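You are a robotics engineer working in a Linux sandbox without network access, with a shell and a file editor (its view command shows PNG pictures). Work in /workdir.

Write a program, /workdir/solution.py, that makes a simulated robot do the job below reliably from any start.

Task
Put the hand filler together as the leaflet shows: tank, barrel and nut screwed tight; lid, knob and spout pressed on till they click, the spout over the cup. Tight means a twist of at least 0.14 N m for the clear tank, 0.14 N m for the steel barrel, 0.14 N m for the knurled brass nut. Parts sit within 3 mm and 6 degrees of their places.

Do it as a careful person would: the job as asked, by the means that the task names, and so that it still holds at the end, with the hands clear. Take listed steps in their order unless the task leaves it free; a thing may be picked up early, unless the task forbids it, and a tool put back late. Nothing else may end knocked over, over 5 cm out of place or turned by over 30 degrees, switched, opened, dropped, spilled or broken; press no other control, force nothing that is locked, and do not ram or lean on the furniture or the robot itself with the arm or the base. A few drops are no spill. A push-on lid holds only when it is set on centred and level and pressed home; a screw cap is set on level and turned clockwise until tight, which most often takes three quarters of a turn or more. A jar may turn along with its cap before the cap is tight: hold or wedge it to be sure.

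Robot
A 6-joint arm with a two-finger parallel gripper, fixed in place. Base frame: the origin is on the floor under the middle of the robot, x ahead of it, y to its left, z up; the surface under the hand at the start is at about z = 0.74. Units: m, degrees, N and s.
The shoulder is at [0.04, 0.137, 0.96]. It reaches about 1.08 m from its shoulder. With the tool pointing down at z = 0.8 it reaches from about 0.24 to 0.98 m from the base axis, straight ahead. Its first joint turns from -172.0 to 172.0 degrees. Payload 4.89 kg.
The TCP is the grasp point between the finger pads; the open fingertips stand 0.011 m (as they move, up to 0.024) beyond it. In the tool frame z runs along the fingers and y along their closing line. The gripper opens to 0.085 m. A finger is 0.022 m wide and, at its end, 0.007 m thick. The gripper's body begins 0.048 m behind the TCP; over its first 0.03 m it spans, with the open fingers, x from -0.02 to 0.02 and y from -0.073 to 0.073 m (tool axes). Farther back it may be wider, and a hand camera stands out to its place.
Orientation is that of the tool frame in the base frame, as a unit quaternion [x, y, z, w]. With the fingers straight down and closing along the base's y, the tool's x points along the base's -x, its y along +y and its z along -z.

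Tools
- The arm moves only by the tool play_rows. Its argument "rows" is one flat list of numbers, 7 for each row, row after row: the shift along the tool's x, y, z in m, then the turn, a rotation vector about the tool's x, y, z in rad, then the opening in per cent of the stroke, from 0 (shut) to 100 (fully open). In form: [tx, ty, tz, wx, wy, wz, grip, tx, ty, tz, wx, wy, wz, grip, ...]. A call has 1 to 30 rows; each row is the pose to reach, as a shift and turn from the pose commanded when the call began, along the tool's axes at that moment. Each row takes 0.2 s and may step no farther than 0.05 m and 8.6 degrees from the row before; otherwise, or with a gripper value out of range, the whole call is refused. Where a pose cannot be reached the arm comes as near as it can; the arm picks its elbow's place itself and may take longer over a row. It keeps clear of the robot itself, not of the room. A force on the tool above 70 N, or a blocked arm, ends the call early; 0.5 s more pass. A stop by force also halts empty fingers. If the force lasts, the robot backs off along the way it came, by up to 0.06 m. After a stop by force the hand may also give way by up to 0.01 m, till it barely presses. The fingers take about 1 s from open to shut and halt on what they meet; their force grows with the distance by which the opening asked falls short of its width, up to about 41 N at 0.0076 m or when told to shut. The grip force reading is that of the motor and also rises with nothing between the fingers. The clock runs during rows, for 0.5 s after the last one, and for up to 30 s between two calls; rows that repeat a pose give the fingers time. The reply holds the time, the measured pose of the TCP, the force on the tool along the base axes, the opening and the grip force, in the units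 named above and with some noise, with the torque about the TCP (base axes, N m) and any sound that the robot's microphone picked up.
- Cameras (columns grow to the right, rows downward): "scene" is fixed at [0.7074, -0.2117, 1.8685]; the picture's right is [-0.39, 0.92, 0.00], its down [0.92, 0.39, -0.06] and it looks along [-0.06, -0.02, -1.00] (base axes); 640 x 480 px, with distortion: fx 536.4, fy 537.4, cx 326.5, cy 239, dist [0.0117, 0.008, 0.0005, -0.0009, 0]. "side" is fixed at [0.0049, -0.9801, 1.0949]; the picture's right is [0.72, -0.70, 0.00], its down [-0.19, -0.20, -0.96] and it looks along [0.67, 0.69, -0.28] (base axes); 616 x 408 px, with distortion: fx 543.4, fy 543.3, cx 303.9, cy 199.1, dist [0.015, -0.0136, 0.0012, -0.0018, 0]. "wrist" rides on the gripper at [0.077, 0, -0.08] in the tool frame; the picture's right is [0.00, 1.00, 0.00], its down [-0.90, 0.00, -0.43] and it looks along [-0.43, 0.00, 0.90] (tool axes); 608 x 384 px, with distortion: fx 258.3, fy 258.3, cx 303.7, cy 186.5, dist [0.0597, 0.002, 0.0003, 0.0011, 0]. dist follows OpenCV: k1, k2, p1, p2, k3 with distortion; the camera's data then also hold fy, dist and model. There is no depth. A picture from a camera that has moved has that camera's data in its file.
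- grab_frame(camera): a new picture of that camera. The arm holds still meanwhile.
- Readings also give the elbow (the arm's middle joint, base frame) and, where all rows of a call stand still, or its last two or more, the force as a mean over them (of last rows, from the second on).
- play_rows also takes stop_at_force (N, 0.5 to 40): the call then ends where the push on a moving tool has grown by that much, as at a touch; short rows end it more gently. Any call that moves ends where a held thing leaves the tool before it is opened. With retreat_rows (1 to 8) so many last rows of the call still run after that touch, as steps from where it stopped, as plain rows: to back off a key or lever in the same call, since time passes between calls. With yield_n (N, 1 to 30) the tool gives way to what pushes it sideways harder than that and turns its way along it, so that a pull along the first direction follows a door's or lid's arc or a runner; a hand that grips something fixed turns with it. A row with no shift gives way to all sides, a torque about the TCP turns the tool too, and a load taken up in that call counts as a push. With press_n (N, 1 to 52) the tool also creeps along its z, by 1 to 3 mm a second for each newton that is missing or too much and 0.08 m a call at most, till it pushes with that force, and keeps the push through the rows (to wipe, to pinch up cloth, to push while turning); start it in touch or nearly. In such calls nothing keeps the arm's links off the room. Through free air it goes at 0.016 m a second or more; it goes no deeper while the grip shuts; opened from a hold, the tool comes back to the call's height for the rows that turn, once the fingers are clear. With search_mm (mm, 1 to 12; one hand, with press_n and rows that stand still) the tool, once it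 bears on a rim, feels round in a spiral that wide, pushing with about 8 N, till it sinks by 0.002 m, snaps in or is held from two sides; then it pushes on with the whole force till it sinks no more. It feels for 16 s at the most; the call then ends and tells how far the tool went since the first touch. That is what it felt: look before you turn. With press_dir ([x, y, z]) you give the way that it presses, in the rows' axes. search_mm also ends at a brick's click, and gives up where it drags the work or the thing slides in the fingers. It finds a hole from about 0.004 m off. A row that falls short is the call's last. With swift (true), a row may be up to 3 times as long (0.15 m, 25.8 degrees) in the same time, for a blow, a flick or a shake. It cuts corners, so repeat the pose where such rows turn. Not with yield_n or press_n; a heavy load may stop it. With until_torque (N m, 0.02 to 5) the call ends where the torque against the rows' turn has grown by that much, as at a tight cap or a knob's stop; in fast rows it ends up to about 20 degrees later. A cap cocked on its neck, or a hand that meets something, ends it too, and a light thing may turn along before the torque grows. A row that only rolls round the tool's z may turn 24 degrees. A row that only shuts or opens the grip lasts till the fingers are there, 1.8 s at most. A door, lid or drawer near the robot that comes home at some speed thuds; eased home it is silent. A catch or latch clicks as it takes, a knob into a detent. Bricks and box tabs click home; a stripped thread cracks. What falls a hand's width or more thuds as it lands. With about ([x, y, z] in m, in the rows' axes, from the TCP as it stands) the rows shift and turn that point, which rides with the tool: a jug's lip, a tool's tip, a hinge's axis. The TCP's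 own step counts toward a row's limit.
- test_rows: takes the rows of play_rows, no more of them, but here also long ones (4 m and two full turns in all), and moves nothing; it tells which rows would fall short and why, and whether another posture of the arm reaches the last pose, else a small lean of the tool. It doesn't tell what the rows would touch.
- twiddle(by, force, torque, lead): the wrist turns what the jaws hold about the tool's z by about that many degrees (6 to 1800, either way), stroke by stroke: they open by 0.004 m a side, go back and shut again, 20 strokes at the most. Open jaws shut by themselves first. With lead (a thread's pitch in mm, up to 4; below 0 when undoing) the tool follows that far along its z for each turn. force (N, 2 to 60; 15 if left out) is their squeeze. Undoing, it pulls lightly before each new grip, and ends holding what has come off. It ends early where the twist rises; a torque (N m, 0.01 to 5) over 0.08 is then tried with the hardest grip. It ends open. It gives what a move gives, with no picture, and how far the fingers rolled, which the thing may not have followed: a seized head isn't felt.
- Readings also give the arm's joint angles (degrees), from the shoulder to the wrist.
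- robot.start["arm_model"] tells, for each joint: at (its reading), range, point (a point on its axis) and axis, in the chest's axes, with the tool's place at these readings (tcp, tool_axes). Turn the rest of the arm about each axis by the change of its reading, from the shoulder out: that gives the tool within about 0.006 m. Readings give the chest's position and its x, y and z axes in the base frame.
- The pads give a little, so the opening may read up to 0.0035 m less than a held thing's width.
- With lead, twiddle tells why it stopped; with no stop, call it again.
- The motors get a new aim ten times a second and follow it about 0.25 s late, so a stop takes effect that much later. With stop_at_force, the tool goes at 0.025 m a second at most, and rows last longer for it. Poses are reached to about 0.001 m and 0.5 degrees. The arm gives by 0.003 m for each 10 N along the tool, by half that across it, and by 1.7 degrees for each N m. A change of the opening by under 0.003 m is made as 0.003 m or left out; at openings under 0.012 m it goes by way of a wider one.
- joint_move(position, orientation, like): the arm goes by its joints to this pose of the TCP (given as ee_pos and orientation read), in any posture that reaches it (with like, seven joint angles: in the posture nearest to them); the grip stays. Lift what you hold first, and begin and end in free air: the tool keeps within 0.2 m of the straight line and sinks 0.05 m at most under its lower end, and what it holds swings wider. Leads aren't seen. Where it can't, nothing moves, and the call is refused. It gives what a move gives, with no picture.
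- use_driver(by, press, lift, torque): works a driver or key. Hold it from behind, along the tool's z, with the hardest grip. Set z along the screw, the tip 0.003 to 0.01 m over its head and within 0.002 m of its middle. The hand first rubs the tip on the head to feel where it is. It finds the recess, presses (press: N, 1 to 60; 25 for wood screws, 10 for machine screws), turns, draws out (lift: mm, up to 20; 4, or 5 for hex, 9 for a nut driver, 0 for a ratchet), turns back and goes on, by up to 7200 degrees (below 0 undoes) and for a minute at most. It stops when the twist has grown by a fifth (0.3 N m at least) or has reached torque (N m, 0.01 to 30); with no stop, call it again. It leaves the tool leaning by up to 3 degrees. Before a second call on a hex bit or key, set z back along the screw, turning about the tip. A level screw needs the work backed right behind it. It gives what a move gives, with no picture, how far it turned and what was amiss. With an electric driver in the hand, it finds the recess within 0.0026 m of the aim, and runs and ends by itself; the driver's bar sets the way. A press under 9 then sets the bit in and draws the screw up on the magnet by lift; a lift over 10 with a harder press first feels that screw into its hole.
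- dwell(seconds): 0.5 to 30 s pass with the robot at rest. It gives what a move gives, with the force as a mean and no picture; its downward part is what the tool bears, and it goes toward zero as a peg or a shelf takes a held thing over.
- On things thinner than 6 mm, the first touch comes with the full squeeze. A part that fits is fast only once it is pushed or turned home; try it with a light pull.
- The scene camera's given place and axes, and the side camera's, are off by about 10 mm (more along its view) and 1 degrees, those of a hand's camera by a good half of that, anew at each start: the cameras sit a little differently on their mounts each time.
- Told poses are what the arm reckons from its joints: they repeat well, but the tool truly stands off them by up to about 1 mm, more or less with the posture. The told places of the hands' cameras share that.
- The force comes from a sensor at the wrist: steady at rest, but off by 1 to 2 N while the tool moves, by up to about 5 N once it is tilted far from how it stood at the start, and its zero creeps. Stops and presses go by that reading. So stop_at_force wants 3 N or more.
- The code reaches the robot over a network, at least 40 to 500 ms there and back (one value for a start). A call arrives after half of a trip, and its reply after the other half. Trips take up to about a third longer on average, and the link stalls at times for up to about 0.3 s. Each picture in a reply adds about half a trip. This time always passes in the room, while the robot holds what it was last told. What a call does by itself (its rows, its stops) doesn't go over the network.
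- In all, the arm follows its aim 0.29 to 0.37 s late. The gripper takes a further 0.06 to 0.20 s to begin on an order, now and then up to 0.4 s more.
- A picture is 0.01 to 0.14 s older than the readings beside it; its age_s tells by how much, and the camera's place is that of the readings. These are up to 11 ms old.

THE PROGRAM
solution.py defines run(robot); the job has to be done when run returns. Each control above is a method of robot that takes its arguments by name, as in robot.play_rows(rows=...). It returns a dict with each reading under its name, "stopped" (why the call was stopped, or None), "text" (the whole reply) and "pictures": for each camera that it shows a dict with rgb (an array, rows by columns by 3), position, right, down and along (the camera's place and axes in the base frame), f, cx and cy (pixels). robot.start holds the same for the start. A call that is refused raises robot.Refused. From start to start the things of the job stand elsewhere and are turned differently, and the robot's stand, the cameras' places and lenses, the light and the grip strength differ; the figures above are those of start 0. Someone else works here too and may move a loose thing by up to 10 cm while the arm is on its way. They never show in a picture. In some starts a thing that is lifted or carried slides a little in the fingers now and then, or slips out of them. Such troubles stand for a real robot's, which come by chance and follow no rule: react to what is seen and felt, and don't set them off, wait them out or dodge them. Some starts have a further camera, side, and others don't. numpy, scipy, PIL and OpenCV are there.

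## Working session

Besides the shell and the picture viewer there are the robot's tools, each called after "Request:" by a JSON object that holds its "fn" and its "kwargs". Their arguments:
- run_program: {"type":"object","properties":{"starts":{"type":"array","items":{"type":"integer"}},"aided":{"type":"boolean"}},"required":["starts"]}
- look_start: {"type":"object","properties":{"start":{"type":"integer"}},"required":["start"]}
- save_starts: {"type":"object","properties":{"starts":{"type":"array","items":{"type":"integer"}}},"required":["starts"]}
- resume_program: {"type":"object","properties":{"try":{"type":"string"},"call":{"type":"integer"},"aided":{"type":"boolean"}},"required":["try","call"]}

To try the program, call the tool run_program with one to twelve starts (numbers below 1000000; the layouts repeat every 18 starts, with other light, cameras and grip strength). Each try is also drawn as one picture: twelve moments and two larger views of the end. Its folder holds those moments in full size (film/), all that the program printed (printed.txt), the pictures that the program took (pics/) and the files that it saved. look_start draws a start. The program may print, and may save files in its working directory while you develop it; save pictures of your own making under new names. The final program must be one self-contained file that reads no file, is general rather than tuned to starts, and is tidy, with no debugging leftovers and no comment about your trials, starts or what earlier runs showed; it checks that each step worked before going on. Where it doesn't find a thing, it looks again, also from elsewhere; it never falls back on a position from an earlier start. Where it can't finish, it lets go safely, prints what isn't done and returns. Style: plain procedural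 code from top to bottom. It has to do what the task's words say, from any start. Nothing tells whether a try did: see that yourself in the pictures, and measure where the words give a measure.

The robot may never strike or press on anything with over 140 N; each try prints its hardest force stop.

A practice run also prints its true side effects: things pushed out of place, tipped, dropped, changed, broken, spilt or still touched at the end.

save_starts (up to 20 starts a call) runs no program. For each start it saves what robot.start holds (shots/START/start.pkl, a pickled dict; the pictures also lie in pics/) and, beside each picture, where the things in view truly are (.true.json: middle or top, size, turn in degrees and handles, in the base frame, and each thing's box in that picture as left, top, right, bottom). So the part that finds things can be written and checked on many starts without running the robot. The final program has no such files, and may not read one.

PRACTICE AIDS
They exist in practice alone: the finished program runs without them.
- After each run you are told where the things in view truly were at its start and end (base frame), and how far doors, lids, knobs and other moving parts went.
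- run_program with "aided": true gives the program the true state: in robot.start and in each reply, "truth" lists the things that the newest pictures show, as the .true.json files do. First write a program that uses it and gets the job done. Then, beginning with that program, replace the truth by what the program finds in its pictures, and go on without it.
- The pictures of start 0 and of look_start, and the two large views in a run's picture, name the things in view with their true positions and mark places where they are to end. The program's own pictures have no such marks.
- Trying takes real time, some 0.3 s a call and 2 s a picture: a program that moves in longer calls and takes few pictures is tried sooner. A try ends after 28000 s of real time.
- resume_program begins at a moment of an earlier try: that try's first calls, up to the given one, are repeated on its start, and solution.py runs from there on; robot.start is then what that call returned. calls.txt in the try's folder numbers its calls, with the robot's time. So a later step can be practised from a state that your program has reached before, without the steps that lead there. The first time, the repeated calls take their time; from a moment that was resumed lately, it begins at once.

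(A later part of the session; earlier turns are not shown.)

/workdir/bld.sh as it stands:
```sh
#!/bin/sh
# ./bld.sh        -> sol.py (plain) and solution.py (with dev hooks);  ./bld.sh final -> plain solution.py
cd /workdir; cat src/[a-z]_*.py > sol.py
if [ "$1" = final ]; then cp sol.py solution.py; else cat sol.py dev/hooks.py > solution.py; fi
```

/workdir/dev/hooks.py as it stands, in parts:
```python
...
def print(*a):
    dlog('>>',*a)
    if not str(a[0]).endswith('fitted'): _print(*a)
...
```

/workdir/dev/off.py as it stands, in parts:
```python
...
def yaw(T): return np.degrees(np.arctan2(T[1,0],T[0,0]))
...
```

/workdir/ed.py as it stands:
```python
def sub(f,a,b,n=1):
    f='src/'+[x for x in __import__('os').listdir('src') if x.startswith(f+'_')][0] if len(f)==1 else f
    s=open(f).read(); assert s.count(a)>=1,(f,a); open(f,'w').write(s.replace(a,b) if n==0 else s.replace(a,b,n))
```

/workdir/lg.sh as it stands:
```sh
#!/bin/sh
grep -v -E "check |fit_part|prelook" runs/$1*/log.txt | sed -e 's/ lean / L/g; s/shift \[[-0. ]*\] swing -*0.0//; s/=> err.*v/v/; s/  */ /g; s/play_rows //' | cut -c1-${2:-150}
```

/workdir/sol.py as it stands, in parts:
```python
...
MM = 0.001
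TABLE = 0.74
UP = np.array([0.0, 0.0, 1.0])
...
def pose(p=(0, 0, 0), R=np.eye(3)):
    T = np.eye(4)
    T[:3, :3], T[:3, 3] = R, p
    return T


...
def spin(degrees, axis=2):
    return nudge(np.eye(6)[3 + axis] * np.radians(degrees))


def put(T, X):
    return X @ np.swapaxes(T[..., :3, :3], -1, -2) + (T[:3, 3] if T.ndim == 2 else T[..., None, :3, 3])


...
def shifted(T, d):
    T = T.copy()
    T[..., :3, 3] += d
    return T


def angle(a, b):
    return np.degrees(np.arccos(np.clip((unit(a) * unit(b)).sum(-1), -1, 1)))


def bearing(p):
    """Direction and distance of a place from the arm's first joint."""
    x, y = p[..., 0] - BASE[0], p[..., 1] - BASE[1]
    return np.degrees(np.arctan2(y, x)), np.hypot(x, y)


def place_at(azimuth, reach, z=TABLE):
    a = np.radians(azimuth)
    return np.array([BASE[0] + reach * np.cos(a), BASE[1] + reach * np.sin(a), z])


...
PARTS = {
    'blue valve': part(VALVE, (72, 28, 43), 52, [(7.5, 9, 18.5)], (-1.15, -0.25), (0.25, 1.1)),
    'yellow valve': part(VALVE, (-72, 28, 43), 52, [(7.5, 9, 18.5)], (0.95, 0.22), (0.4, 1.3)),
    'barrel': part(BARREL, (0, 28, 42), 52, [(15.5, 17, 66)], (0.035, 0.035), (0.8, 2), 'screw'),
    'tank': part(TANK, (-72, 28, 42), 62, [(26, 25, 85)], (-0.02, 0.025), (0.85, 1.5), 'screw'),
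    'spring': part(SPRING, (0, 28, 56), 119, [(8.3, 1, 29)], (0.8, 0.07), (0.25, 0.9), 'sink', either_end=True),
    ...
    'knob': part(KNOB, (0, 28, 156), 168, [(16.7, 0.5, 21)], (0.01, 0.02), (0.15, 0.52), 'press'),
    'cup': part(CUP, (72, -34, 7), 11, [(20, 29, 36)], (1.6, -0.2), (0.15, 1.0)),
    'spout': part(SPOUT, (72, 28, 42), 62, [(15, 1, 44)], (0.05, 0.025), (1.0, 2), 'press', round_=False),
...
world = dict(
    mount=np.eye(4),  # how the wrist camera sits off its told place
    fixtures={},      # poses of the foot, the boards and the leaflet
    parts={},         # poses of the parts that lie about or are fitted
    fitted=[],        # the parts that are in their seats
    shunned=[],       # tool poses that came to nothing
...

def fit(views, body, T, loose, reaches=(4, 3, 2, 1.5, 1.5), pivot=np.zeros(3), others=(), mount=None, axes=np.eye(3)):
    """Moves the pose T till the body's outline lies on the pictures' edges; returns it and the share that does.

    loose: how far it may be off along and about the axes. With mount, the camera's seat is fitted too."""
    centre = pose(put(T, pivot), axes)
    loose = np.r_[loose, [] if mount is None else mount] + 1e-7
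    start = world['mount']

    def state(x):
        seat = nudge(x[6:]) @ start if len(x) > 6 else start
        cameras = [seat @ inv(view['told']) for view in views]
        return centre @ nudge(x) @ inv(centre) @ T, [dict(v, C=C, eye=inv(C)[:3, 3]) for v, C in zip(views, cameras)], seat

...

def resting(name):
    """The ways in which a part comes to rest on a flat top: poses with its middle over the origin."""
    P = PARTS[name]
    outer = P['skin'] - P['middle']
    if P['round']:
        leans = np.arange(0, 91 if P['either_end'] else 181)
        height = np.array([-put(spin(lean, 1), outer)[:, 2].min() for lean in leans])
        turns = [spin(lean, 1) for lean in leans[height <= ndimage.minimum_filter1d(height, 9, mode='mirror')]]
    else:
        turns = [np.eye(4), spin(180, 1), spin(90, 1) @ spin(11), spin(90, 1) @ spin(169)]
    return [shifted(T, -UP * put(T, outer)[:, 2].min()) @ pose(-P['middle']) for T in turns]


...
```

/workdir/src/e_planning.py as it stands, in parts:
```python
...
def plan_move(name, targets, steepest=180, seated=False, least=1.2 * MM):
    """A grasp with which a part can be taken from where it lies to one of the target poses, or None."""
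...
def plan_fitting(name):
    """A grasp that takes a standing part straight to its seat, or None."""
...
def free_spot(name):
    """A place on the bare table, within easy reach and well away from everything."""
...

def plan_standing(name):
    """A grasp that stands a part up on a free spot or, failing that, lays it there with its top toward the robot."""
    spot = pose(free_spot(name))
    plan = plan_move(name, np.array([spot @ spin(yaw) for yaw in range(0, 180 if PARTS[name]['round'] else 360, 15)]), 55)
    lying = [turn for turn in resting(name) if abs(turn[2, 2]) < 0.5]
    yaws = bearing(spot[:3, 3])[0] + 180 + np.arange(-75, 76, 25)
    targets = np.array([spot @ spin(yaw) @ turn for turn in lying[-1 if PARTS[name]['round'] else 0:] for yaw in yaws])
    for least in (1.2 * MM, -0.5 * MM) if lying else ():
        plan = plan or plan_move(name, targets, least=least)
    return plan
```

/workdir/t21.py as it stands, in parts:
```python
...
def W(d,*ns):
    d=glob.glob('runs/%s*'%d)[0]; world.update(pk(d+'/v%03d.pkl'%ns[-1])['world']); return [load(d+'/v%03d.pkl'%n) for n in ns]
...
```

```bash
cd /workdir && cat > x_.py <<'E'
from ed import sub
sub('d','''def resting(name):
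    """The ways in which a part comes to rest on a flat top: poses with its middle over the origin."""
    P = PARTS[name]
    outer = P['skin'] - P['middle']
    if P['round']:
        leans = np.arange(0, 91 if P['either_end'] else 181)
        height = np.array([-put(spin(lean, 1), outer)[:, 2].min() for lean in leans])
''','''def touching_down(name, turn):
    """The pose of a part that is turned so, with its middle over the origin and its lowest point level with it."""
    P = PARTS[name]
    return shifted(turn, -UP * put(turn, P['skin'] - P['middle'])[:, 2].min()) @ pose(-P['middle'])


def resting(name):
    """The poses in which a part comes to rest on a flat top."""
    P = PARTS[name]
    if P['round']:
        leans = np.arange(0, 91 if P['either_end'] else 181)
        height = np.array([-put(spin(lean, 1), P['skin'] - P['middle'])[:, 2].min() for lean in leans])
''')
sub('d','''    return [shifted(T, -UP * put(T, outer)[:, 2].min()) @ pose(-P['middle']) for T in turns]''','''    return [touching_down(name, turn) for turn in turns]''')
s=open('src/e_planning.py').read(); s=s[:s.index('def plan_standing')]+'''def plan_standing(name):
    """A grasp that stands a part up on a free spot or, failing that, lets it settle there in a handier way."""
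    P, spot = PARTS[name], pose(free_spot(name))
    plan = plan_move(name, np.array([spot @ spin(yaw) for yaw in range(0, 180 if P['round'] else 360, 15)]), 55)
    lying = [turn for turn in resting(name) if abs(turn[2, 2]) < 0.5][-1 if P['round'] else 0:]
    squat, inverted = P['radius'] > 0.9 * P['height'], world['parts'][name][2, 2] < -0.75
    falls_upright = [touching_down(name, spin(30, 1))] * int(squat)
    on_edge, falls_over = ([touching_down(name, spin(lean, 1))] * int(inverted) for lean in (90, 120))
    top_toward_robot = bearing(spot[:3, 3])[0] + 180 + np.arange(-75, 76, 25)
    for least in (1.2 * MM, -0.5 * MM):
        for turns in (falls_upright, lying, on_edge, falls_over):
            if turns and not plan:
                plan = plan_move(name, np.array([spot @ spin(yaw) @ T for T in turns for yaw in top_toward_robot]), least=least)
    return plan
'''
open('src/e_planning.py','w').write(s)
sub('b',"[(20, 29, 36)]","[(20, 29, 36), (17.5, 1, 10)]")
sub('c',", mount=None, axes=np.eye(3)):",", mount=None):")
sub('c',"loose: how far it may be off along and about the axes.","loose: how far it may be off along and about the base's axes.")
sub('c',"centre = pose(put(T, pivot), axes)","centre = pose(put(T, pivot))")
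E
python x_.py; ./bld.sh; grep -n "axes=" src/*.py; cat > t24.py <<'E'
from t21 import *
W('026_start108',16)
for n in PARTS:
    turns=resting(n)+([touching_down(n,spin(l,1)) for l in (90,150)] if n=='lid' else [])
    for turn in turns:
        world['parts']={n:pose(place_at(-45,0.55))@spin(40)@turn}; msg=''
        for k in range(4):
            p=plan_fitting(n)
            if p: msg+=' FIT w%.0f'%(p['width']*1000); break
            p=plan_standing(n)
            if not p: msg+=' NONE'; break
            l=angle(p['target'][:3,2],UP)
            msg+=' >%.0f (%.0f)'%(l,p['merit']); T=p['target']
            if round(l)==30: T=pose(T[:3,3]*[1,1,0]+UP*TABLE)
            if round(l)==120: T=pose(T[:3,3]*[1,1,0]+UP*TABLE)@spin(yaw(T)+180)@resting(n)[-2]
            world['parts'][n]=T
        print(n,'%.0f'%angle(turn[:3,2],UP),msg,end=' | ')
    print(flush=True)
E
OMP_NUM_THREADS=1 timeout 560 python t24.py
```

```text
blue valve 0  FIT w15 | blue valve 73  >0 (-10) FIT w15 | blue valve 90  >0 (-21) FIT w15 | blue valve 180  >120 (-12) >0 (-18) FIT w15 | 
yellow valve 0  FIT w15 | yellow valve 73  >0 (-10) FIT w15 | yellow valve 90  >0 (-21) FIT w15 | yellow valve 180  >120 (-12) >0 (-18) FIT w15 | 
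barrel 0  FIT w31 | barrel 91  >0 (-7) FIT w31 | barrel 180  >91 (-5) >0 (-4) FIT w31 | 
tank 0  FIT w52 | tank 90  >0 (-7) FIT w52 | tank 180  >90 (-4) >0 (-4) FIT w52 | 
spring 0  FIT w17 | spring 90  >0 (-13) FIT w17 | 
strainer 0  FIT w12 | strainer 107  >0 (-18) FIT w12 | strainer 180  >107 (-5) >0 (-10) FIT w12 | 
piston 0  FIT w12 | piston 93  >0 (-14) FIT w12 | piston 180  >93 (-10) >0 (-11) FIT w12 | 
lid 0  FIT w16 | lid 180  >90 (-7) >0 (-13) FIT w16 | lid 90  >0 (-13) FIT w16 | lid 150  >90 (-3) >0 (-13) FIT w16 | 
nut 0  FIT w38 | nut 91  >0 (-14) FIT w38 | nut 180  >91 (-11) >0 (-11) FIT w38 | 
ring 0  FIT w24 | ring 90  >30 (-3) FIT w24 | 
knob 0  FIT w33 | knob 90  >0 (-10) FIT w33 | knob 180  >90 (-7) >0 (-8) FIT w33 | 
cup 0  FIT w40 | cup 85  >0 (-10) FIT w40 | cup 180  >85 (-30) >0 (-9) FIT w40 | 
spout 0  FIT w30 | spout 180  >90 (-7) >0 (-6) FIT w30 | spout 90  >0 (-10) FIT w30 | spout 90  >0 (-9) FIT w30 | 
```

Request:
{"fn": "run_program", "kwargs": {"starts": [112,116,117,119,122,123,124,125], "aided": true}}

```text
start 112: the program ran to its end; ended at 5978 s after 1749 calls; force stops 0; side effects: none; picture: runs/027_start112/film.png
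truly, at the start (base frame, m): filler foot middle [0.642, -0.316, 0.766], turned 175.0 degrees; yellow valve middle [0.513, 0.159, 0.755], turned 27.0 degrees; blue valve middle [0.406, -0.559, 0.749], turned -69.0 degrees; green strainer middle [0.741, 0.045, 0.776], turned -49.0 degrees; brass spring middle [0.699, -0.673, 0.761], turned -122.0 degrees; piston middle [0.724, -0.57, 0.789], turned -91.0 degrees; red stop ring middle [0.683, -0.623, 0.752], turned -108.0 degrees; orange drip cup middle [0.594, -0.114, 0.758], turned 173.0 degrees; clear tank middle [0.705, 0.131, 0.772], turned -133.0 degrees; black tank lid middle [0.572, 0.127, 0.759], turned -78.0 degrees; steel barrel middle [0.68, -0.462, 0.762], turned 160.0 degrees; knurled brass nut middle [0.345, -0.542, 0.748], turned 140.0 degrees; black palm knob middle [0.474, -0.714, 0.751], turned 42.0 degrees; white spout middle [0.572, -0.572, 0.756], turned 137.0 degrees; filler parts board middle [0.623, 0.076, 0.749], turned -78.0 degrees
truly, at the end (base frame, m): filler foot middle [0.643, -0.315, 0.766], turned 176.0 degrees; yellow valve middle [0.713, -0.348, 0.792], turned -7.0 degrees; blue valve middle [0.569, -0.337, 0.792], turned -22.0 degrees; green strainer middle [0.712, -0.348, 0.836], turned -27.0 degrees; brass spring middle [0.64, -0.342, 0.811], turned -102.0 degrees; piston middle [0.641, -0.343, 0.867], turned -62.0 degrees; red stop ring middle [0.687, -0.623, 0.752], turned -108.0 degrees; orange drip cup middle [0.594, -0.114, 0.758], turned 173.0 degrees; clear tank middle [0.713, -0.348, 0.825], turned -47.0 degrees; black tank lid middle [0.573, 0.127, 0.759], turned -78.0 degrees; steel barrel middle [0.641, -0.343, 0.821], turned 176.0 degrees; knurled brass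 nut middle [0.345, -0.542, 0.748], turned 140.0 degrees; black palm knob middle [0.474, -0.714, 0.751], turned 42.0 degrees; white spout middle [0.576, -0.572, 0.756], turned 137.0 degrees; filler parts board middle [0.625, 0.077, 0.749], turned -78.0 degrees; hand filler leaflet middle [0.92, -0.214, 0.873], turned -94.0 degrees
strainer: the fingers met something on the way to the strainer
strainer: the strainer is not where it was
strainer: the fingers met something on the way to the strainer
strainer: the strainer is not where it was
strainer: the strainer did not go into its seat
strainer: the strainer is not where it was
piston: the piston is not where it was
piston: the piston is not where it was
piston: the fingers did not close on the piston as they should
piston: the fingers did not close on the piston as they should
piston: the piston is not where it was
piston: there is no way to take the piston
piston: the fingers did not close on the piston as they should
piston: the piston is not where it was
piston: the fingers did not close on the piston as they should
piston: the fingers did not close on the piston as they should
piston: the piston is not where it was
piston: the piston is not where it was
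piston: the fingers did not close on the piston as they should
piston: no free path
piston: the piston is not where it was
piston: the fingers did not close on the piston as they should
piston: the lid is not where it was
piston: the piston is not where it was
piston: the piston is not where it was
Stopped: the piston could not be fitted. Not done: piston, lid, nut, ring, knob, cup, spout
END calls 1749 clock 5978.1 cpu 2471 fitted 6

start 116: the program ran to its end; ended at 1194 s after 423 calls; force stops 0; side effects: none; picture: runs/027_start116/film.png
truly, at the start (base frame, m): filler foot middle [0.575, -0.184, 0.766], turned -159.0 degrees; yellow valve middle [0.506, 0.164, 0.755], turned -125.0 degrees; blue valve middle [0.545, -0.379, 0.749], turned -27.0 degrees; green strainer middle [0.693, 0.066, 0.776], turned 148.0 degrees; brass spring middle [0.569, -0.536, 0.761], turned 90.0 degrees; piston middle [0.718, -0.525, 0.789], turned -90.0 degrees; red stop ring middle [0.603, -0.672, 0.746], turned 82.0 degrees; orange drip cup middle [0.584, 0.084, 0.764], turned 157.0 degrees; clear tank middle [0.732, 0.372, 0.766], turned -107.0 degrees; black tank lid middle [0.586, 0.165, 0.759], turned -67.0 degrees; steel barrel middle [0.634, -0.507, 0.762], turned 165.0 degrees; knurled brass nut middle [0.429, -0.41, 0.748], turned -38.0 degrees; black palm knob middle [0.476, -0.577, 0.751], turned -92.0 degrees; white spout middle [0.747, -0.442, 0.756], turned -87.0 degrees; filler parts board middle [0.62, 0.084, 0.749], turned -88.0 degrees; hand filler leaflet middle [0.889, -0.117, 0.873], turned -91.0 degrees
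truly, at the end (base frame, m): filler foot middle [0.575, -0.184, 0.766], turned -159.0 degrees; yellow valve middle [0.652, -0.185, 0.792], turned -152.0 degrees; blue valve middle [0.517, -0.236, 0.792], turned 24.0 degrees; green strainer middle [0.651, -0.185, 0.836], turned 131.0 degrees; brass spring middle [0.583, -0.21, 0.811], turned 114.0 degrees; piston middle [0.584, -0.21, 0.867], turned -84.0 degrees; red stop ring middle [0.585, -0.21, 0.871], turned 132.0 degrees; orange drip cup middle [0.496, -0.178, 0.765], turned 125.0 degrees; clear tank middle [0.652, -0.185, 0.825], turned 118.0 degrees; black tank lid middle [0.652, -0.185, 0.873], turned -97.0 degrees; steel barrel middle [0.585, -0.21, 0.821], turned 137.0 degrees; knurled brass nut middle [0.585, -0.21, 0.857], turned 157.0 degrees; black palm knob middle [0.585, -0.209, 0.907], turned -173.0 degrees; white spout middle [0.508, -0.212, 0.805], turned -159.0 degrees; filler fittings board middle [0.633, -0.525, 0.755], turned -90.0 degrees; filler parts board middle [0.62, 0.084, 0.749], turned -88.0 degrees
knob: the knob left the fingers
knob: the knob left the fingers
END calls 423 clock 1193.7 cpu 137 fitted 13

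start 117: the program ran to its end; ended at 1283 s after 455 calls; force stops 0; side effects: none; picture: runs/027_start117/film.png
truly, at the start (base frame, m): filler foot middle [0.632, -0.306, 0.766], turned 19.0 degrees; yellow valve middle [0.51, -0.158, 0.749], turned 93.0 degrees; blue valve middle [0.479, -0.746, 0.749], turned 137.0 degrees; green strainer middle [0.692, -0.04, 0.776], turned 60.0 degrees; brass spring middle [0.711, -0.465, 0.748], turned -3.0 degrees; piston middle [0.718, -0.625, 0.789], turned -90.0 degrees; red stop ring middle [0.656, -0.708, 0.752], turned 128.0 degrees; orange drip cup middle [0.618, -0.091, 0.764], turned 25.0 degrees; clear tank middle [0.72, 0.097, 0.772], turned -56.0 degrees; black tank lid middle [0.6, 0.021, 0.759], turned -5.0 degrees; steel barrel middle [0.739, -0.558, 0.762], turned -123.0 degrees; knurled brass nut middle [0.553, -0.598, 0.754], turned -63.0 degrees; black palm knob middle [0.415, -0.63, 0.751], turned -146.0 degrees; white spout middle [0.768, -0.73, 0.755], turned -21.0 degrees; filler parts board middle [0.643, -0.003, 0.749], turned -93.0 degrees; hand filler leaflet middle [0.914, -0.337, 0.873], turned -93.0 degrees
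truly, at the end (base frame, m): filler foot middle [0.632, -0.306, 0.766], turned 19.0 degrees; yellow valve middle [0.555, -0.303, 0.792], turned 88.0 degrees; blue valve middle [0.69, -0.257, 0.792], turned 105.0 degrees; green strainer middle [0.554, -0.302, 0.836], turned 33.0 degrees; brass spring middle [0.622, -0.279, 0.811], turned 81.0 degrees; piston middle [0.622, -0.279, 0.867], turned -77.0 degrees; red stop ring middle [0.622, -0.279, 0.871], turned 144.0 degrees; orange drip cup middle [0.711, -0.315, 0.765], turned -10.0 degrees; clear tank middle [0.554, -0.303, 0.825], turned 174.0 degrees; black tank lid middle [0.554, -0.303, 0.873], turned -33.0 degrees; steel barrel middle [0.623, -0.28, 0.821], turned 66.0 degrees; knurled brass nut middle [0.623, -0.28, 0.857], turned 144.0 degrees; black palm knob middle [0.622, -0.279, 0.907], turned -114.0 degrees; white spout middle [0.698, -0.281, 0.805], turned 17.0 degrees; hand filler leaflet middle [0.914, -0.337, 0.873], turned -93.0 degrees; filler parts board middle [0.643, -0.003, 0.749], turned -93.0 degrees
tank: the tank left the fingers
tank: the tank left the fingers
spout: the spout left the fingers
END calls 455 clock 1283.2 cpu 155 fitted 13

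start 119: the program ran to its end; ended at 1095 s after 395 calls; force stops 0; side effects: none; picture: runs/027_start119/film.png
truly, at the start (base frame, m): filler foot middle [0.734, -0.309, 0.766], turned -92.0 degrees; yellow valve middle [0.583, -0.132, 0.755], turned -56.0 degrees; blue valve middle [0.61, -0.599, 0.755], turned -82.0 degrees; green strainer middle [0.744, -0.121, 0.776], turned 22.0 degrees; brass spring middle [0.696, -0.559, 0.761], turned -176.0 degrees; piston middle [0.787, -0.607, 0.789], turned -89.0 degrees; red stop ring middle [0.774, -0.55, 0.752], turned -177.0 degrees; orange drip cup middle [0.792, -0.022, 0.764], turned 87.0 degrees; clear tank middle [0.646, -0.112, 0.772], turned -113.0 degrees; black tank lid middle [0.657, 0.006, 0.759], turned 44.0 degrees; steel barrel middle [0.653, -0.593, 0.762], turned 99.0 degrees; knurled brass nut middle [0.498, -0.518, 0.748], turned 17.0 degrees; black palm knob middle [0.41, -0.568, 0.751], turned -30.0 degrees; white spout middle [0.679, -0.686, 0.756], turned 129.0 degrees
truly, at the end (base frame, m): filler foot middle [0.733, -0.308, 0.766], turned -91.0 degrees; yellow valve middle [0.763, -0.237, 0.792], turned -86.0 degrees; blue valve middle [0.76, -0.381, 0.792], turned -95.0 degrees; green strainer middle [0.762, -0.237, 0.836], turned 15.0 degrees; brass spring middle [0.762, -0.309, 0.811], turned -157.0 degrees; piston middle [0.761, -0.309, 0.867], turned -81.0 degrees; red stop ring middle [0.762, -0.309, 0.871], turned -107.0 degrees; orange drip cup middle [0.698, -0.379, 0.765], turned 83.0 degrees; clear tank middle [0.763, -0.237, 0.825], turned -55.0 degrees; black tank lid middle [0.763, -0.237, 0.873], turned 21.0 degrees; steel barrel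 middle [0.761, -0.309, 0.821], turned 162.0 degrees; knurled brass nut middle [0.761, -0.309, 0.857], turned -134.0 degrees; black palm knob middle [0.761, -0.309, 0.907], turned 12.0 degrees; white spout middle [0.734, -0.381, 0.805], turned -89.0 degrees; hand filler leaflet middle [0.983, -0.331, 0.873], turned -90.0 degrees; filler fittings board middle [0.702, -0.608, 0.755], turned -89.0 degrees
END calls 395 clock 1094.8 cpu 129 fitted 13

start 122: the program ran to its end; ended at 1257 s after 440 calls; force stops 0; side effects: none; picture: runs/027_start122/film.png
truly, at the start (base frame, m): filler foot middle [0.726, -0.274, 0.766], turned 179.0 degrees; yellow valve middle [0.608, -0.025, 0.755], turned 173.0 degrees; blue valve middle [0.617, -0.478, 0.753], turned 89.0 degrees; green strainer middle [0.792, -0.012, 0.776], turned -67.0 degrees; brass spring middle [0.783, -0.67, 0.761], turned -69.0 degrees; piston middle [0.827, -0.567, 0.789], turned -89.0 degrees; red stop ring middle [0.722, -0.518, 0.752], turned 178.0 degrees; orange drip cup middle [0.683, 0.041, 0.764], turned -119.0 degrees; clear tank middle [0.779, 0.101, 0.772], turned 66.0 degrees; black tank lid middle [0.701, 0.129, 0.759], turned 138.0 degrees; steel barrel middle [0.832, -0.455, 0.762], turned 82.0 degrees; knurled brass nut middle [0.657, -0.571, 0.754], turned -89.0 degrees; black palm knob middle [0.52, -0.425, 0.751], turned -133.0 degrees; white spout middle [0.693, -0.665, 0.756], turned -176.0 degrees; filler parts board middle [0.722, 0.045, 0.749], turned -108.0 degrees
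truly, at the end (base frame, m): filler foot middle [0.726, -0.274, 0.766], turned 179.0 degrees; yellow valve middle [0.797, -0.304, 0.792], turned -113.0 degrees; blue valve middle [0.654, -0.301, 0.792], turned -21.0 degrees; green strainer middle [0.797, -0.303, 0.836], turned -82.0 degrees; brass spring middle [0.726, -0.302, 0.811], turned -44.0 degrees; piston middle [0.725, -0.303, 0.867], turned -72.0 degrees; red stop ring middle [0.725, -0.302, 0.871], turned -108.0 degrees; orange drip cup middle [0.655, -0.239, 0.765], turned -156.0 degrees; clear tank middle [0.797, -0.304, 0.825], turned -129.0 degrees; black tank lid middle [0.797, -0.304, 0.873], turned 104.0 degrees; steel barrel middle [0.725, -0.302, 0.821], turned -165.0 degrees; knurled brass nut middle [0.725, -0.302, 0.857], turned 123.0 degrees; black palm knob middle [0.725, -0.303, 0.907], turned -108.0 degrees; white spout middle [0.655, -0.276, 0.805], turned 177.0 degrees; filler fittings board middle [0.742, -0.569, 0.755], turned -89.0 degrees; hand filler leaflet middle [1.015, -0.266, 0.873], turned -88.0 degrees
END calls 440 clock 1256.7 cpu 141 fitted 13

start 123: the program ran to its end; ended at 1165 s after 405 calls; force stops 0; side effects: none; picture: runs/027_start123/film.png
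truly, at the start (base frame, m): filler foot middle [0.636, -0.224, 0.766], turned -143.0 degrees; yellow valve middle [0.374, -0.045, 0.749], turned -129.0 degrees; blue valve middle [0.512, -0.614, 0.755], turned 156.0 degrees; green strainer middle [0.72, 0.077, 0.776], turned 100.0 degrees; brass spring middle [0.69, -0.525, 0.761], turned -23.0 degrees; piston middle [0.727, -0.519, 0.789], turned -95.0 degrees; red stop ring middle [0.571, -0.673, 0.746], turned 93.0 degrees; orange drip cup middle [0.628, -0.046, 0.758], turned -179.0 degrees; clear tank middle [0.737, 0.215, 0.773], turned -85.0 degrees; black tank lid middle [0.635, 0.143, 0.759], turned 18.0 degrees; steel barrel middle [0.696, -0.472, 0.762], turned -9.0 degrees; knurled brass nut middle [0.342, -0.429, 0.748], turned -9.0 degrees; black palm knob middle [0.535, -0.473, 0.757], turned -69.0 degrees; white spout middle [0.656, -0.613, 0.756], turned -155.0 degrees; filler parts board middle [0.642, 0.113, 0.749], turned -90.0 degrees
truly, at the end (base frame, m): filler foot middle [0.636, -0.224, 0.766], turned -143.0 degrees; yellow valve middle [0.709, -0.203, 0.792], turned -120.0 degrees; blue valve middle [0.595, -0.29, 0.792], turned 177.0 degrees; green strainer middle [0.709, -0.202, 0.836], turned 81.0 degrees; brass spring middle [0.653, -0.247, 0.811], turned -34.0 degrees; piston middle [0.653, -0.246, 0.867], turned -68.0 degrees; red stop ring middle [0.653, -0.246, 0.871], turned 119.0 degrees; orange drip cup middle [0.558, -0.241, 0.765], turned 156.0 degrees; clear tank middle [0.71, -0.203, 0.825], turned -48.0 degrees; black tank lid middle [0.71, -0.203, 0.873], turned -7.0 degrees; steel barrel middle [0.653, -0.246, 0.821], turned 162.0 degrees; knurled brass nut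 middle [0.653, -0.246, 0.857], turned -145.0 degrees; black palm knob middle [0.653, -0.246, 0.907], turned -80.0 degrees; white spout middle [0.58, -0.269, 0.805], turned -144.0 degrees; filler fittings board middle [0.643, -0.511, 0.755], turned -95.0 degrees; hand filler leaflet middle [0.908, -0.22, 0.873], turned -90.0 degrees
END calls 405 clock 1164.7 cpu 138 fitted 13

start 124: the program ran to its end; ended at 1092 s after 373 calls; force stops 0; side effects: none; picture: runs/027_start124/film.png
truly, at the start (base frame, m): filler foot middle [0.404, 0.583, 0.766], turned -95.0 degrees; yellow valve middle [0.047, 0.463, 0.755], turned 154.0 degrees; blue valve middle [0.667, 0.426, 0.749], turned -39.0 degrees; green strainer middle [0.119, 0.682, 0.776], turned 96.0 degrees; brass spring middle [0.588, 0.524, 0.761], turned 166.0 degrees; piston middle [0.675, 0.668, 0.789], turned 0.0 degrees; red stop ring middle [0.65, 0.63, 0.752], turned -71.0 degrees; orange drip cup middle [0.172, 0.593, 0.764], turned 79.0 degrees; clear tank middle [-0.028, 0.654, 0.772], turned -21.0 degrees; black tank lid middle [0.001, 0.529, 0.759], turned 67.0 degrees; steel barrel middle [0.762, 0.551, 0.762], turned -138.0 degrees; knurled brass nut middle [0.646, 0.508, 0.754], turned -123.0 degrees; black palm knob middle [0.528, 0.493, 0.751], turned 105.0 degrees; white spout middle [0.755, 0.642, 0.768], turned 0.0 degrees
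truly, at the end (base frame, m): filler foot middle [0.404, 0.583, 0.766], turned -95.0 degrees; yellow valve middle [0.439, 0.652, 0.792], turned 138.0 degrees; blue valve middle [0.426, 0.509, 0.792], turned -86.0 degrees; green strainer middle [0.439, 0.652, 0.836], turned 59.0 degrees; brass spring middle [0.433, 0.58, 0.811], turned 158.0 degrees; piston middle [0.433, 0.581, 0.867], turned -6.0 degrees; red stop ring middle [0.432, 0.581, 0.871], turned -70.0 degrees; orange drip cup middle [0.363, 0.516, 0.765], turned 55.0 degrees; clear tank middle [0.439, 0.653, 0.825], turned 34.0 degrees; black tank lid middle [0.439, 0.653, 0.873], turned 37.0 degrees; steel barrel middle [0.432, 0.581, 0.821], turned -149.0 degrees; knurled brass nut middle [0.432, 0.581, 0.857], turned 73.0 degrees; black palm knob middle [0.433, 0.581, 0.907], turned 143.0 degrees; white spout middle [0.4, 0.513, 0.805], turned -98.0 degrees; filler fittings board middle [0.675, 0.583, 0.755], turned 0.0 degrees; hand filler leaflet middle [0.384, 0.869, 0.873], turned -3.0 degrees
END calls 373 clock 1092.3 cpu 125 fitted 13

start 125: the program ran to its end; ended at 1541 s after 588 calls; force stops 0; side effects: none; picture: runs/027_start125/film.png
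truly, at the start (base frame, m): filler foot middle [0.664, -0.302, 0.766], turned 21.0 degrees; yellow valve middle [0.577, -0.032, 0.755], turned 159.0 degrees; blue valve middle [0.563, -0.555, 0.755], turned 37.0 degrees; green strainer middle [0.741, -0.106, 0.776], turned -128.0 degrees; brass spring middle [0.73, -0.724, 0.754], turned -178.0 degrees; piston middle [0.768, -0.625, 0.789], turned -90.0 degrees; red stop ring middle [0.842, -0.632, 0.746], turned 88.0 degrees; orange drip cup middle [0.655, -0.079, 0.764], turned -178.0 degrees; clear tank middle [0.713, 0.031, 0.772], turned -113.0 degrees; black tank lid middle [0.62, 0.033, 0.759], turned 12.0 degrees; steel barrel middle [0.73, -0.469, 0.755], turned 80.0 degrees; knurled brass nut middle [0.488, -0.524, 0.748], turned -6.0 degrees; black palm knob middle [0.422, -0.639, 0.751], turned 53.0 degrees; white spout middle [0.798, -0.499, 0.755], turned 75.0 degrees; filler parts board middle [0.681, -0.016, 0.749], turned -84.0 degrees
truly, at the end (base frame, m): filler foot middle [0.664, -0.301, 0.766], turned 21.0 degrees; yellow valve middle [0.586, -0.301, 0.792], turned 135.0 degrees; blue valve middle [0.721, -0.249, 0.792], turned -1.0 degrees; green strainer middle [0.586, -0.301, 0.836], turned -149.0 degrees; brass spring middle [0.653, -0.276, 0.811], turned -141.0 degrees; piston middle [0.653, -0.275, 0.867], turned -83.0 degrees; red stop ring middle [0.653, -0.275, 0.871], turned 108.0 degrees; orange drip cup middle [0.744, -0.307, 0.765], turned 151.0 degrees; clear tank middle [0.586, -0.301, 0.825], turned 142.0 degrees; black tank lid middle [0.586, -0.301, 0.873], turned -19.0 degrees; steel barrel middle [0.654, -0.275, 0.821], turned 158.0 degrees; knurled brass nut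 middle [0.654, -0.275, 0.857], turned -61.0 degrees; black palm knob middle [0.653, -0.275, 0.907], turned 96.0 degrees; white spout middle [0.729, -0.274, 0.805], turned 19.0 degrees; hand filler leaflet middle [0.963, -0.292, 0.873], turned -85.0 degrees; filler parts board middle [0.681, -0.016, 0.749], turned -84.0 degrees
nut: the nut left the fingers
spout: the spout left the fingers
spout: the spout left the fingers
spout: the spout did not go into its seat
spout: the spout left the fingers
END calls 588 clock 1541.3 cpu 196 fitted 13
```

```bash
cd /workdir; grep -n "" runs/027_start112/log.txt | sed -n '1,400p' | grep -n -E "strainer|piston" | head -5; ./lg.sh 027_start112 170 | awk '/strainer/{f=1} f' | sed -n 3,150p
```

```text
8:8:  29    42  find_parts -> cup:1 lid:1 strainer:1 ring:1 nut:3 knob:2 blue valve:1 yellow valve:2 spout:3 tank:4 barrel:2 piston:8 spring:1 (27s)
110:110: 175   580  fit_part strainer
112:112: 180   596   study -> strainer 0.29 err [-3.2 -1.1 -3.4] lean 0/0 v51 
123:123: 201   652   study -> strainer 0.34 err [-2.   3.3 -3.1] lean 0/0 v55 
128:128: 206   667   >> strainer: the fingers met something on the way to the strainer
 33 81 study -> blue valve 0.19 err [ 2. 3. -2.4] L0/0 v16 
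 33 81 study -> blue valve 0.20 err [ 1.8 3.2 -2.1] L0/0 v16 
 33 81 plan_fitting -> merit 3.6 slant 0 tilt 0>0 side 7.5 tipz 11.7 r 0.66 tgt L0 
 39 97 pick -> gap 14.8 F [-0.4 0.2 -0.6] 
 42 104 aim_at_seat -> hold err [-0.6 2.2 -0.2] L0/1 v18 
 43 105 ~ stopped in row 5: touch F [-1. 0.1 0.5] gap 14.8 
 43 105 lower -> left 12.3 F [-1. 0.1 0.5] 
 44 108 ~ F [-2.2 0.3 4.3] gap 14.8 z 826.5
 45 112 ~ stopped in row 10: it sank and bears again, or is held from two sides F [-0.5 -0.4 1.3] gap 14.8 [-0.0013, 0.0002, -0.0074] z 818.9
 51 122 study -> blue valve 0.24 err [ 1.2 2.1 -0.5] L2/0 v20 
 51 122 study -> blue valve 0.26 err [-2. -2.3 -3.9] L1/0 v20 
 51 122 locate -> off seat [ 0.3 -0.2 1.3] 
 51 122 >> blue valve: fitted
 56 138 study -> lid 0.33 err [-0.3 2.4 -2.6] L1/0 v22 
 56 138 study -> yellow valve 0.36 err [-1. 3.7 0. ] L0/0 v22 
 56 138 plan_fitting -> merit 3.5 slant 0 tilt 0>0 side 7.5 tipz 11.7 r 0.48 tgt L0 
 62 154 pick -> gap 15.6 F [-0.4 0.4 0. ] 
 66 165 aim_at_seat -> hold err [-0.1 1.4 -0.7] L0/7 v24 
 67 167 ~ stopped in row 6: touch F [-0.8 -0.4 0.5] gap 15.2 
 67 167 lower -> left 11.0 F [-0.8 -0.4 0.5] 
 68 170 ~ F [-0.5 -0.6 0.5] gap 15.2 z 820.9
 69 171 ~ stopped in row 4: touch F [-0.3 -0.5 0.9] gap 15.2 
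 69 171 lower -> left 4.7 F [-0.3 -0.5 0.9] 
 75 182 study -> yellow valve 0.33 err [ 0.7 2.7 -1.8] L0/0 v26 
 75 182 locate -> off seat [-0.3 -0.1 -0.9] 
 75 182 >> yellow valve: fitted
 79 190 study -> barrel 0.36 err [ 2.3 3.1 -0.6] L90/91 v28 
 79 190 plan_fitting -> None 
 79 190 plan_standing -> merit -6.6 slant 55 tilt 35>55 side 5.0 tipz 35.2 r 0.76 tgt L0 
 85 203 pick -> gap 30.8 F [ 1. 0.2 -1.4] 
 89 215 ~ stopped in row 7: touch F [ 0.3 -0.6 -3.8] gap 30.8 
 89 215 lower -> left 6.8 F [ 0.3 -0.6 -3.8] 
 96 232 study -> barrel 0.15 err [ 0. -0. -0.2] L1/0 v31 
 96 232 study -> barrel 0.20 err [0.4 3.4 0.1] L1/0 v31 
 96 232 study -> barrel 0.04 err [71.6 84.3 1.1] L165/0 v31 
 96 232 plan_fitting -> merit 12.2 slant 0 tilt 1>0 side 7.5 tipz 40.8 r 0.50 tgt L0 
 102 250 pick -> gap 30.0 F [-0.5 -0.1 -2.4] 
 105 257 aim_at_seat -> hold err [-2.7 2.5 0.3] L0/1 v33 
 106 258 ~ stopped in row 4: touch F [-0.9 0.3 -1.8] gap 30.0 
 106 258 lower -> left 14.6 F [-0.9 0.3 -1.8] 
 107 261 ~ F [-0.6 0.3 3.2] gap 30.0 z 856.6
 108 268 ~ stopped in row 10: it sank and bears again, or is held from two sides F [ 1.3 0.3 -1.2] gap 30.0 [-0.003, -0.0016, -0.0027] z 854.0
 109 342 ~ twiddle the twist at the wrist rose to the torque asked for F [-0.8 0.5 1.2] gap 45.6 881.0 
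 115 353 study -> barrel 0.29 err [ 0. 3.2 -1.8] L1/0 v35 
 115 353 locate -> off seat [-0.7 -0.1 0.2] 
 115 353 >> barrel: fitted
 119 365 study -> tank 0.39 err [-1.1 4. 1.1] L90/90 v37 
 119 365 plan_fitting -> None 
 119 365 plan_standing -> merit -6.1 slant 45 tilt 45>45 side 7.5 tipz 39.5 r 0.67 tgt L0 
 125 379 pick -> gap 51.6 F [-1.2 -1.3 0. ] 
 130 395 ~ stopped in row 6: touch F [ 0. -0.5 3.4] gap 51.6 
 130 395 lower -> left 8.5 F [ 0. -0.5 3.4] 
 137 410 study -> tank 0.19 err [1.4 3.1 0. ] L0/0 v40 
 137 410 study -> tank 0.23 err [-3. 2.2 -0.7] L1/0 v40 
 137 410 study -> tank 0.13 err [ 137.7 -111.6 -16.5] L90/0 v40 
 137 410 plan_fitting -> merit 12.6 slant 0 tilt 0>0 side 7.5 tipz 59.2 r 0.48 tgt L0 
 143 432 pick -> gap 51.2 F [-0.8 0.4 -0.7] 
 147 441 aim_at_seat -> hold err [-0.9 1.9 -0.1] L0/0 v42 
 148 444 ~ stopped in row 10: touch F [-0.9 -2. 0.9] gap 50.8 
 148 444 lower -> left 12.5 F [-0.9 -2. 0.9] 
 149 515 ~ twiddle the twist at the wrist rose to the torque asked for F [-0.6 0.4 0.3] gap 63.6 881.0 
 155 527 study -> tank 0.30 err [ 0.1 3.8 -1.2] L0/0 v44 
 155 527 locate -> off seat [ 0.9 -0.8 0.5] 
 155 527 >> tank: fitted
 160 543 study -> ring 0.37 err [ 3.1 3.2 -1.2] L2/0 v46 
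 160 543 study -> spring 0.21 err [1.5 2.8 0.9] L179/0 v46 
 160 543 study -> spring 0.23 err [ 1.3 2.7 -5.5] L180/0 v46 
 160 543 plan_fitting -> merit 4.4 slant 12 tilt 12>12 side 7.5 tipz 21.1 r 0.92 tgt L0 
 166 561 pick -> gap 17.2 F [-0.5 0.3 0.8] 
 170 570 aim_at_seat -> hold err [-0.5 2.7 1. ] L0/5 v48 
 171 573 lower -> left -0.0 F [-0.7 0.4 1.2] 
 175 580 spring_inside -> True 
 175 580 locate -> off seat [ 1.2 -2.2 -0.8] 
 175 580 >> spring: fitted
 180 596 study -> strainer 0.29 err [-3.2 -1.1 -3.4] L0/0 v51 
 180 596 plan_fitting -> merit 6.0 slant 0 tilt 0>0 side 7.5 tipz 48.0 r 0.68 tgt L0 
 188 619 pick -> gap 12.0 F [-0.8 0.7 -0.2] 
 192 629 aim_at_seat -> hold err [-1.5 2.3 -3.1] L0/1 v53 
 193 631 ~ stopped in row 7: touch F [-1.3 0.1 1.4] gap 12.0 
 193 631 lower -> left 60.8 F [-1.3 0.1 1.4] 
 194 633 ~ F [-1.5 0.2 3. ] gap 12.0 z 935.3
 195 640 ~ stopped in row 10: it sank and bears again, or is held from two sides F [-0.7 0.3 1.7] gap 12.0 [-0.002, -0.0011, -0.0593] z 876.0
 201 652 study -> strainer 0.34 err [-2. 3.3 -3.1] L0/0 v55 
 201 652 locate -> off seat [ 3.1 -0.4 -2.8] 
 201 652 plan_fitting -> merit 0.5 slant 0 tilt 0>0 side 3.0 tipz 51.0 r 0.74 tgt L0 
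 206 667 ~ stopped in row 7: touch F [-0.6 -0.3 0.1] gap 17.6 
 206 667 >> strainer: the fingers met something on the way to the strainer
 211 677 study -> strainer 0.20 err [-2.1 -0.1 -1.2] L0/0 v58 
 211 677 study -> strainer 0.07 err [ 52.9 8.8 -71.8] L90/0 v58 
 211 677 study -> strainer 0.03 err [-39.5 34.2 -55.1] L180/0 v58 
 211 677 locate -> off seat [ 2.9 3. -0.9] (6s)
 211 677 plan_fitting -> None 
 211 677 plan_standing -> merit -1.6 slant 12 tilt 12>12 side 3.0 tipz 49.4 r 0.74 tgt L0 
 214 696 >> strainer: the strainer is not where it was
 218 705 study -> strainer 0.32 err [ 1.2 3.3 -3.7] L0/0 v61 
 218 705 locate -> off seat [-0.2 -0.6 -3.3] 
 218 705 plan_fitting -> merit 1.7 slant 0 tilt 0>0 side 3.0 tipz 52.5 r 0.74 tgt L0 
 223 718 ~ stopped in row 7: touch F [-1.3 0.6 1.8] gap 18.4 
 223 718 >> strainer: the fingers met something on the way to the strainer
 229 730 study -> strainer 0.25 err [ 2.4 2.2 -3.4] L1/0 v64 
 229 730 study -> strainer 0.05 err [ 2.6 -25.2 -70.8] L104/0 v64 
 229 730 study -> strainer 0.05 err [ 5.6 34.6 -65.1] L91/0 v64 
 229 730 locate -> off seat [-1. 0.5 -3. ] (6s)
 229 730 plan_fitting -> merit -3.5 slant 0 tilt 1>0 side 3.0 tipz 51.0 r 0.74 tgt L0 
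 232 748 >> strainer: the strainer is not where it was
 237 759 study -> strainer 0.24 err [-0.1 -1.6 -2.5] L0/0 v67 
 237 759 study -> strainer 0.09 err [ 62.9 3.4 -82.6] L105/0 v67 
 237 759 study -> strainer 0.02 err [ -3.2 -1.2 -57.8] L180/0 v67 
 237 759 locate -> off seat [ 0.8 4.3 -2.2] 
 237 759 plan_fitting -> None 
 237 759 plan_standing -> merit -0.0 slant 12 tilt 12>12 side 3.0 tipz 53.8 r 0.74 tgt L0 
 243 777 pick -> gap 12.0 F [-1.2 0.7 0.2] 
 247 787 ~ stopped in row 8: touch F [-1.3 0.5 0.3] gap 12.0 
 247 787 lower -> left 3.6 F [-1.3 0.5 0.3] 
 253 799 study -> strainer 0.26 err [ 2.3 -0.8 -1.3] L0/0 v70 
 253 799 study -> strainer 0.23 err [ 2.3 0.5 -0.7] L1/0 v70 
 253 799 plan_fitting -> merit 5.3 slant 0 tilt 0>0 side 7.5 tipz 48.0 r 0.50 tgt L0 
 260 821 pick -> gap 12.0 F [-1. 1. 0.5] 
 264 830 aim_at_seat -> hold err [ 1.1 -1.7 0.6] L0/0 v72 
 265 831 ~ stopped in row 4: touch F [-0.4 1.1 1.8] gap 12.0 
 265 831 lower -> left 64.8 F [-0.4 1.1 1.8] 
 266 834 ~ F [-0.7 1. 5.4] gap 12.0 z 939.8
 267 851 ~ F [-1.6 1. 5.9] gap 12.0 [0.003, -0.0025, -0.0021] z 937.8
 268 852 ~ stopped in row 3: touch F [-1.4 -0.1 1.4] gap 12.0 
 268 852 lower -> left 62.0 F [-1.4 -0.1 1.4] 
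 269 855 ~ F [-2.5 -0.1 3.7] gap 12.0 z 937.0
 271 858 >> strainer: the strainer did not go into its seat
 275 869 ~ stopped in row 7: touch F [-0.5 0.9 1.5] gap 12.0 
 275 869 lower -> left 6.8 F [-0.5 0.9 1.5] 
 281 880 study -> strainer 0.11 err [ 2.8 -2.1 -6.6] L0/0 v74 
 281 880 study -> strainer 0.22 err [ 0.7 -2. -1.1] L2/0 v74 
 281 880 plan_fitting -> merit 4.8 slant 0 tilt 2>0 side 7.5 tipz 48.0 r 0.49 tgt L0 
 288 905 pick -> gap 12.0 F [-0.9 0.8 0.5] 
 292 914 aim_at_seat -> hold err [ 1.2 -1.4 -0.5] L0/1 v76 
 293 916 ~ stopped in row 5: touch F [-1.5 0.8 2. ] gap 12.0 
 293 916 lower -> left 64.3 F [-1.5 0.8 2. ] 
 294 918 ~ F [-1.4 0.6 3.9] gap 12.0 z 939.1
 295 940 ~ stopped in row 10: it sank and bears again, or is held from two sides F [-1. 1.4 2. ] gap 11.6 [-0.0019, 0.0025, -0.0604] z 879.0
 301 953 study -> strainer 0.32 err [-1.8 2.7 -3. ] L0/0 v78 
 301 953 locate -> off seat [ 3. -0.8 -2.5] 
 301 953 plan_fitting -> merit -1.1 slant 0 tilt 0>0 side 3.0 tipz 51.0 r 0.74 tgt L0 
 304 966 >> strainer: the strainer is not where it was
 308 974 study -> strainer 0.19 err [-1.4 2.7 -1.7] L1/0 v81 
 308 974 study -> strainer 0.09 err [ 27. -86.5 -82.3] L106/0 v81 
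 308 974 study -> strainer 0.08 err [ 73.1 38.3 -76.4] L120/0 v81 
 308 974 locate -> off seat [ 2.3 -0.9 -1.2] (8s)
 308 974 >> strainer: fitted
 312 990 study -> ring 0.36 err [ 2.1 1.1 -4.4] L0/0 v83 
```

```bash
cd /workdir && head -12 runs/027_start112/log.txt; grep -h calibrate runs/02[67]*/log.txt; grep -h "check foot" runs/027_start112/log.txt | head -20; cat vw.py
```

```text
   2     5  find_fixture -> foot 0.50 err [ 4.2  8.3 -0. ] 
   4     8  find_fixture -> foot 0.57 err [3.  9.1 0. ] 
  20    24  find_fixture -> leaflet 0.36  
  29    42  calibrate -> 0.36 n=6 err [ 1.5  1.9 -1.9] (8s)
  29    42  find_fixture -> leaflet 0.52 err [-93.8   7.9   0. ] 
  29    42  find_fixture -> parts board 0.40  
  29    42  find_fixture -> fittings board 0.47 err [ 2.4  2.  -0. ] 
  29    42  find_parts -> cup:1 lid:1 strainer:1 ring:1 nut:3 knob:2 blue valve:1 yellow valve:2 spout:3 tank:4 barrel:2 piston:8 spring:1 (27s)
  29    42  fit_part blue valve
  33    81   study -> nut 0.30 err [ 2.3  3.3 -1.5] lean 0/0 v16 
  33    81   study -> blue valve 0.19 err [ 2.   3.  -2.4] lean 0/0 v16 
  33    81   study -> blue valve 0.20 err [ 1.8  3.2 -2.1] lean 0/0 v16 
  29    44  calibrate -> 0.55 n=6 err [-0.6 -0.3  0.5] 
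  29    41  calibrate -> 0.52 n=6 err [ 0.5 -0.  -0. ] 
  28    46  calibrate -> 0.51 n=6 err [-0.4 -0.1 -0.1] 
  29    44  calibrate -> 0.55 n=6 err [-0.5 -0.2  0.2] 
  29    48  calibrate -> 0.56 n=6 err [0.6 0.4 0.6] 
  29    44  calibrate -> 0.47 n=6 err [ 0.2  0.1 -0.1] 
  29    48  calibrate -> 0.53 n=6 err [ 0.7 -0.1  0.2] 
  29    41  calibrate -> 0.50 n=6 err [0.4 0.  0.1] 
  29    42  calibrate -> 0.36 n=6 err [ 1.5  1.9 -1.9] (8s)
  29    43  calibrate -> 0.56 n=6 err [-0.6 -0.9  0.8] 
  29    43  calibrate -> 0.52 n=6 err [ 0.4 -0.6 -0.1] 
  29    43  calibrate -> 0.55 n=6 err [-0.5  0.2 -0.3] 
  29    45  calibrate -> 0.52 n=6 err [-0.1 -0.7  0.4] 
  29    43  calibrate -> 0.48 n=6 err [-0.7 -1.  -0.6] 
  29    40  calibrate -> 0.55 n=6 err [-0.1  0.1  0.3] 
  29    42  calibrate -> 0.55 n=6 err [ 0.6 -0.1 -0.3] 
  41   102   check foot 0.58 shift [0.5 0.4 0.1] err [ 2.   2.3 -1.7]
  51   122   check foot 0.33 shift [ 0.3 -0.3 -0.4] err [ 2.2  2.  -2.1]
  65   164   check foot 0.51 shift [-1.   0.7  0.6] err [ 1.3  2.7 -1.5]
  75   182   check foot 0.26 shift [-0.5  0.5  0.2] err [ 0.8  3.2 -1.3]
 104   255   check foot 0.61 shift [ 0.4 -0.2 -0.2] err [ 1.1  3.  -1.4]
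 115   353   check foot 0.37 shift [-1.9 -0.2 -0.1] err [-0.8  3.8 -1.5]
 146   440   check foot 0.58 shift [1.6 0.1 0.3] err [ 0.8  3.9 -1.2]
 155   527   check foot 0.34 shift [0.5 0.6 0.1] err [ 1.3  3.5 -1.1]
 169   569   check foot 0.64 shift [ 0.2 -0.4 -0.1] err [ 1.5  3.1 -1.2]
 175   580   check foot 0.50 shift [ 1.  -2.3  0.8] err [ 2.5  0.8 -0.4]
 191   627   check foot 0.62 shift [-1.3  2.3 -0.1] err [ 1.2  3.1 -0.5]
 201   652   check foot 0.33 shift [ 0.1 -1.1  0.4] err [ 1.3  2.  -0.1]
 263   828   check foot 0.67 shift [ 0.1  0.9 -0.3] err [ 1.4  2.9 -0.4]
 291   912   check foot 0.66 shift [ 0.1  0.  -0.2] err [ 1.5  2.9 -0.6]
 301   953   check foot 0.33 shift [-0.  -1.1  0.4] err [ 1.5  1.8 -0.2]
 321  1021   check foot 0.61 shift [-1.2  1.4 -0.2] err [ 0.3  3.2 -0.4]
 332  1047   check foot 0.34 shift [-0.5  0.1 -0.3] err [-0.2  3.3 -0.7]
 356  1111    check foot 0.50 shift [ 2.6 -0.6  0.3] err [ 2.5  2.7 -0.4]
 419  1339    check foot 0.51 shift [-0.1 -0.5 -0. ] err [ 2.4  2.2 -0.4]
 513  1677    check foot 0.49 shift [ 0.4  0.1 -0.5] err [ 2.8  2.2 -0.9]
"""vw.py RUN n1 n2 ...  : views with the world's belief drawn; 'h' suffix crops on the held part; 'n:name' crops on a part"""
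from dev.off import *
d=glob.glob('/workdir/runs/%s*'%sys.argv[1])[0]; ims=[]
for a in sys.argv[2:]:
    raw=a.startswith('r'); a=a.lstrip('r'); n,_,nm=a.partition(':'); h=n.endswith('h'); n=int(n.rstrip('h'))
    f='%s/v%03d.pkl'%(d,n); world.update(pk(f)['world']); v=load(f); nm=v['d']['held'] if h else nm
    if nm:
        T=world['parts'][nm]; ims.append(draw(v,[] if raw else [(PARTS[nm]['body'],T)],400,put(T,PARTS[nm]['skin']*1.2)))
    else: ims.append(draw(v,[] if raw else things(),1.0 if len(sys.argv)>4 else 1.4))
mont(ims,'v/a.png',4 if nm else 2,labels=sys.argv[2:])
```

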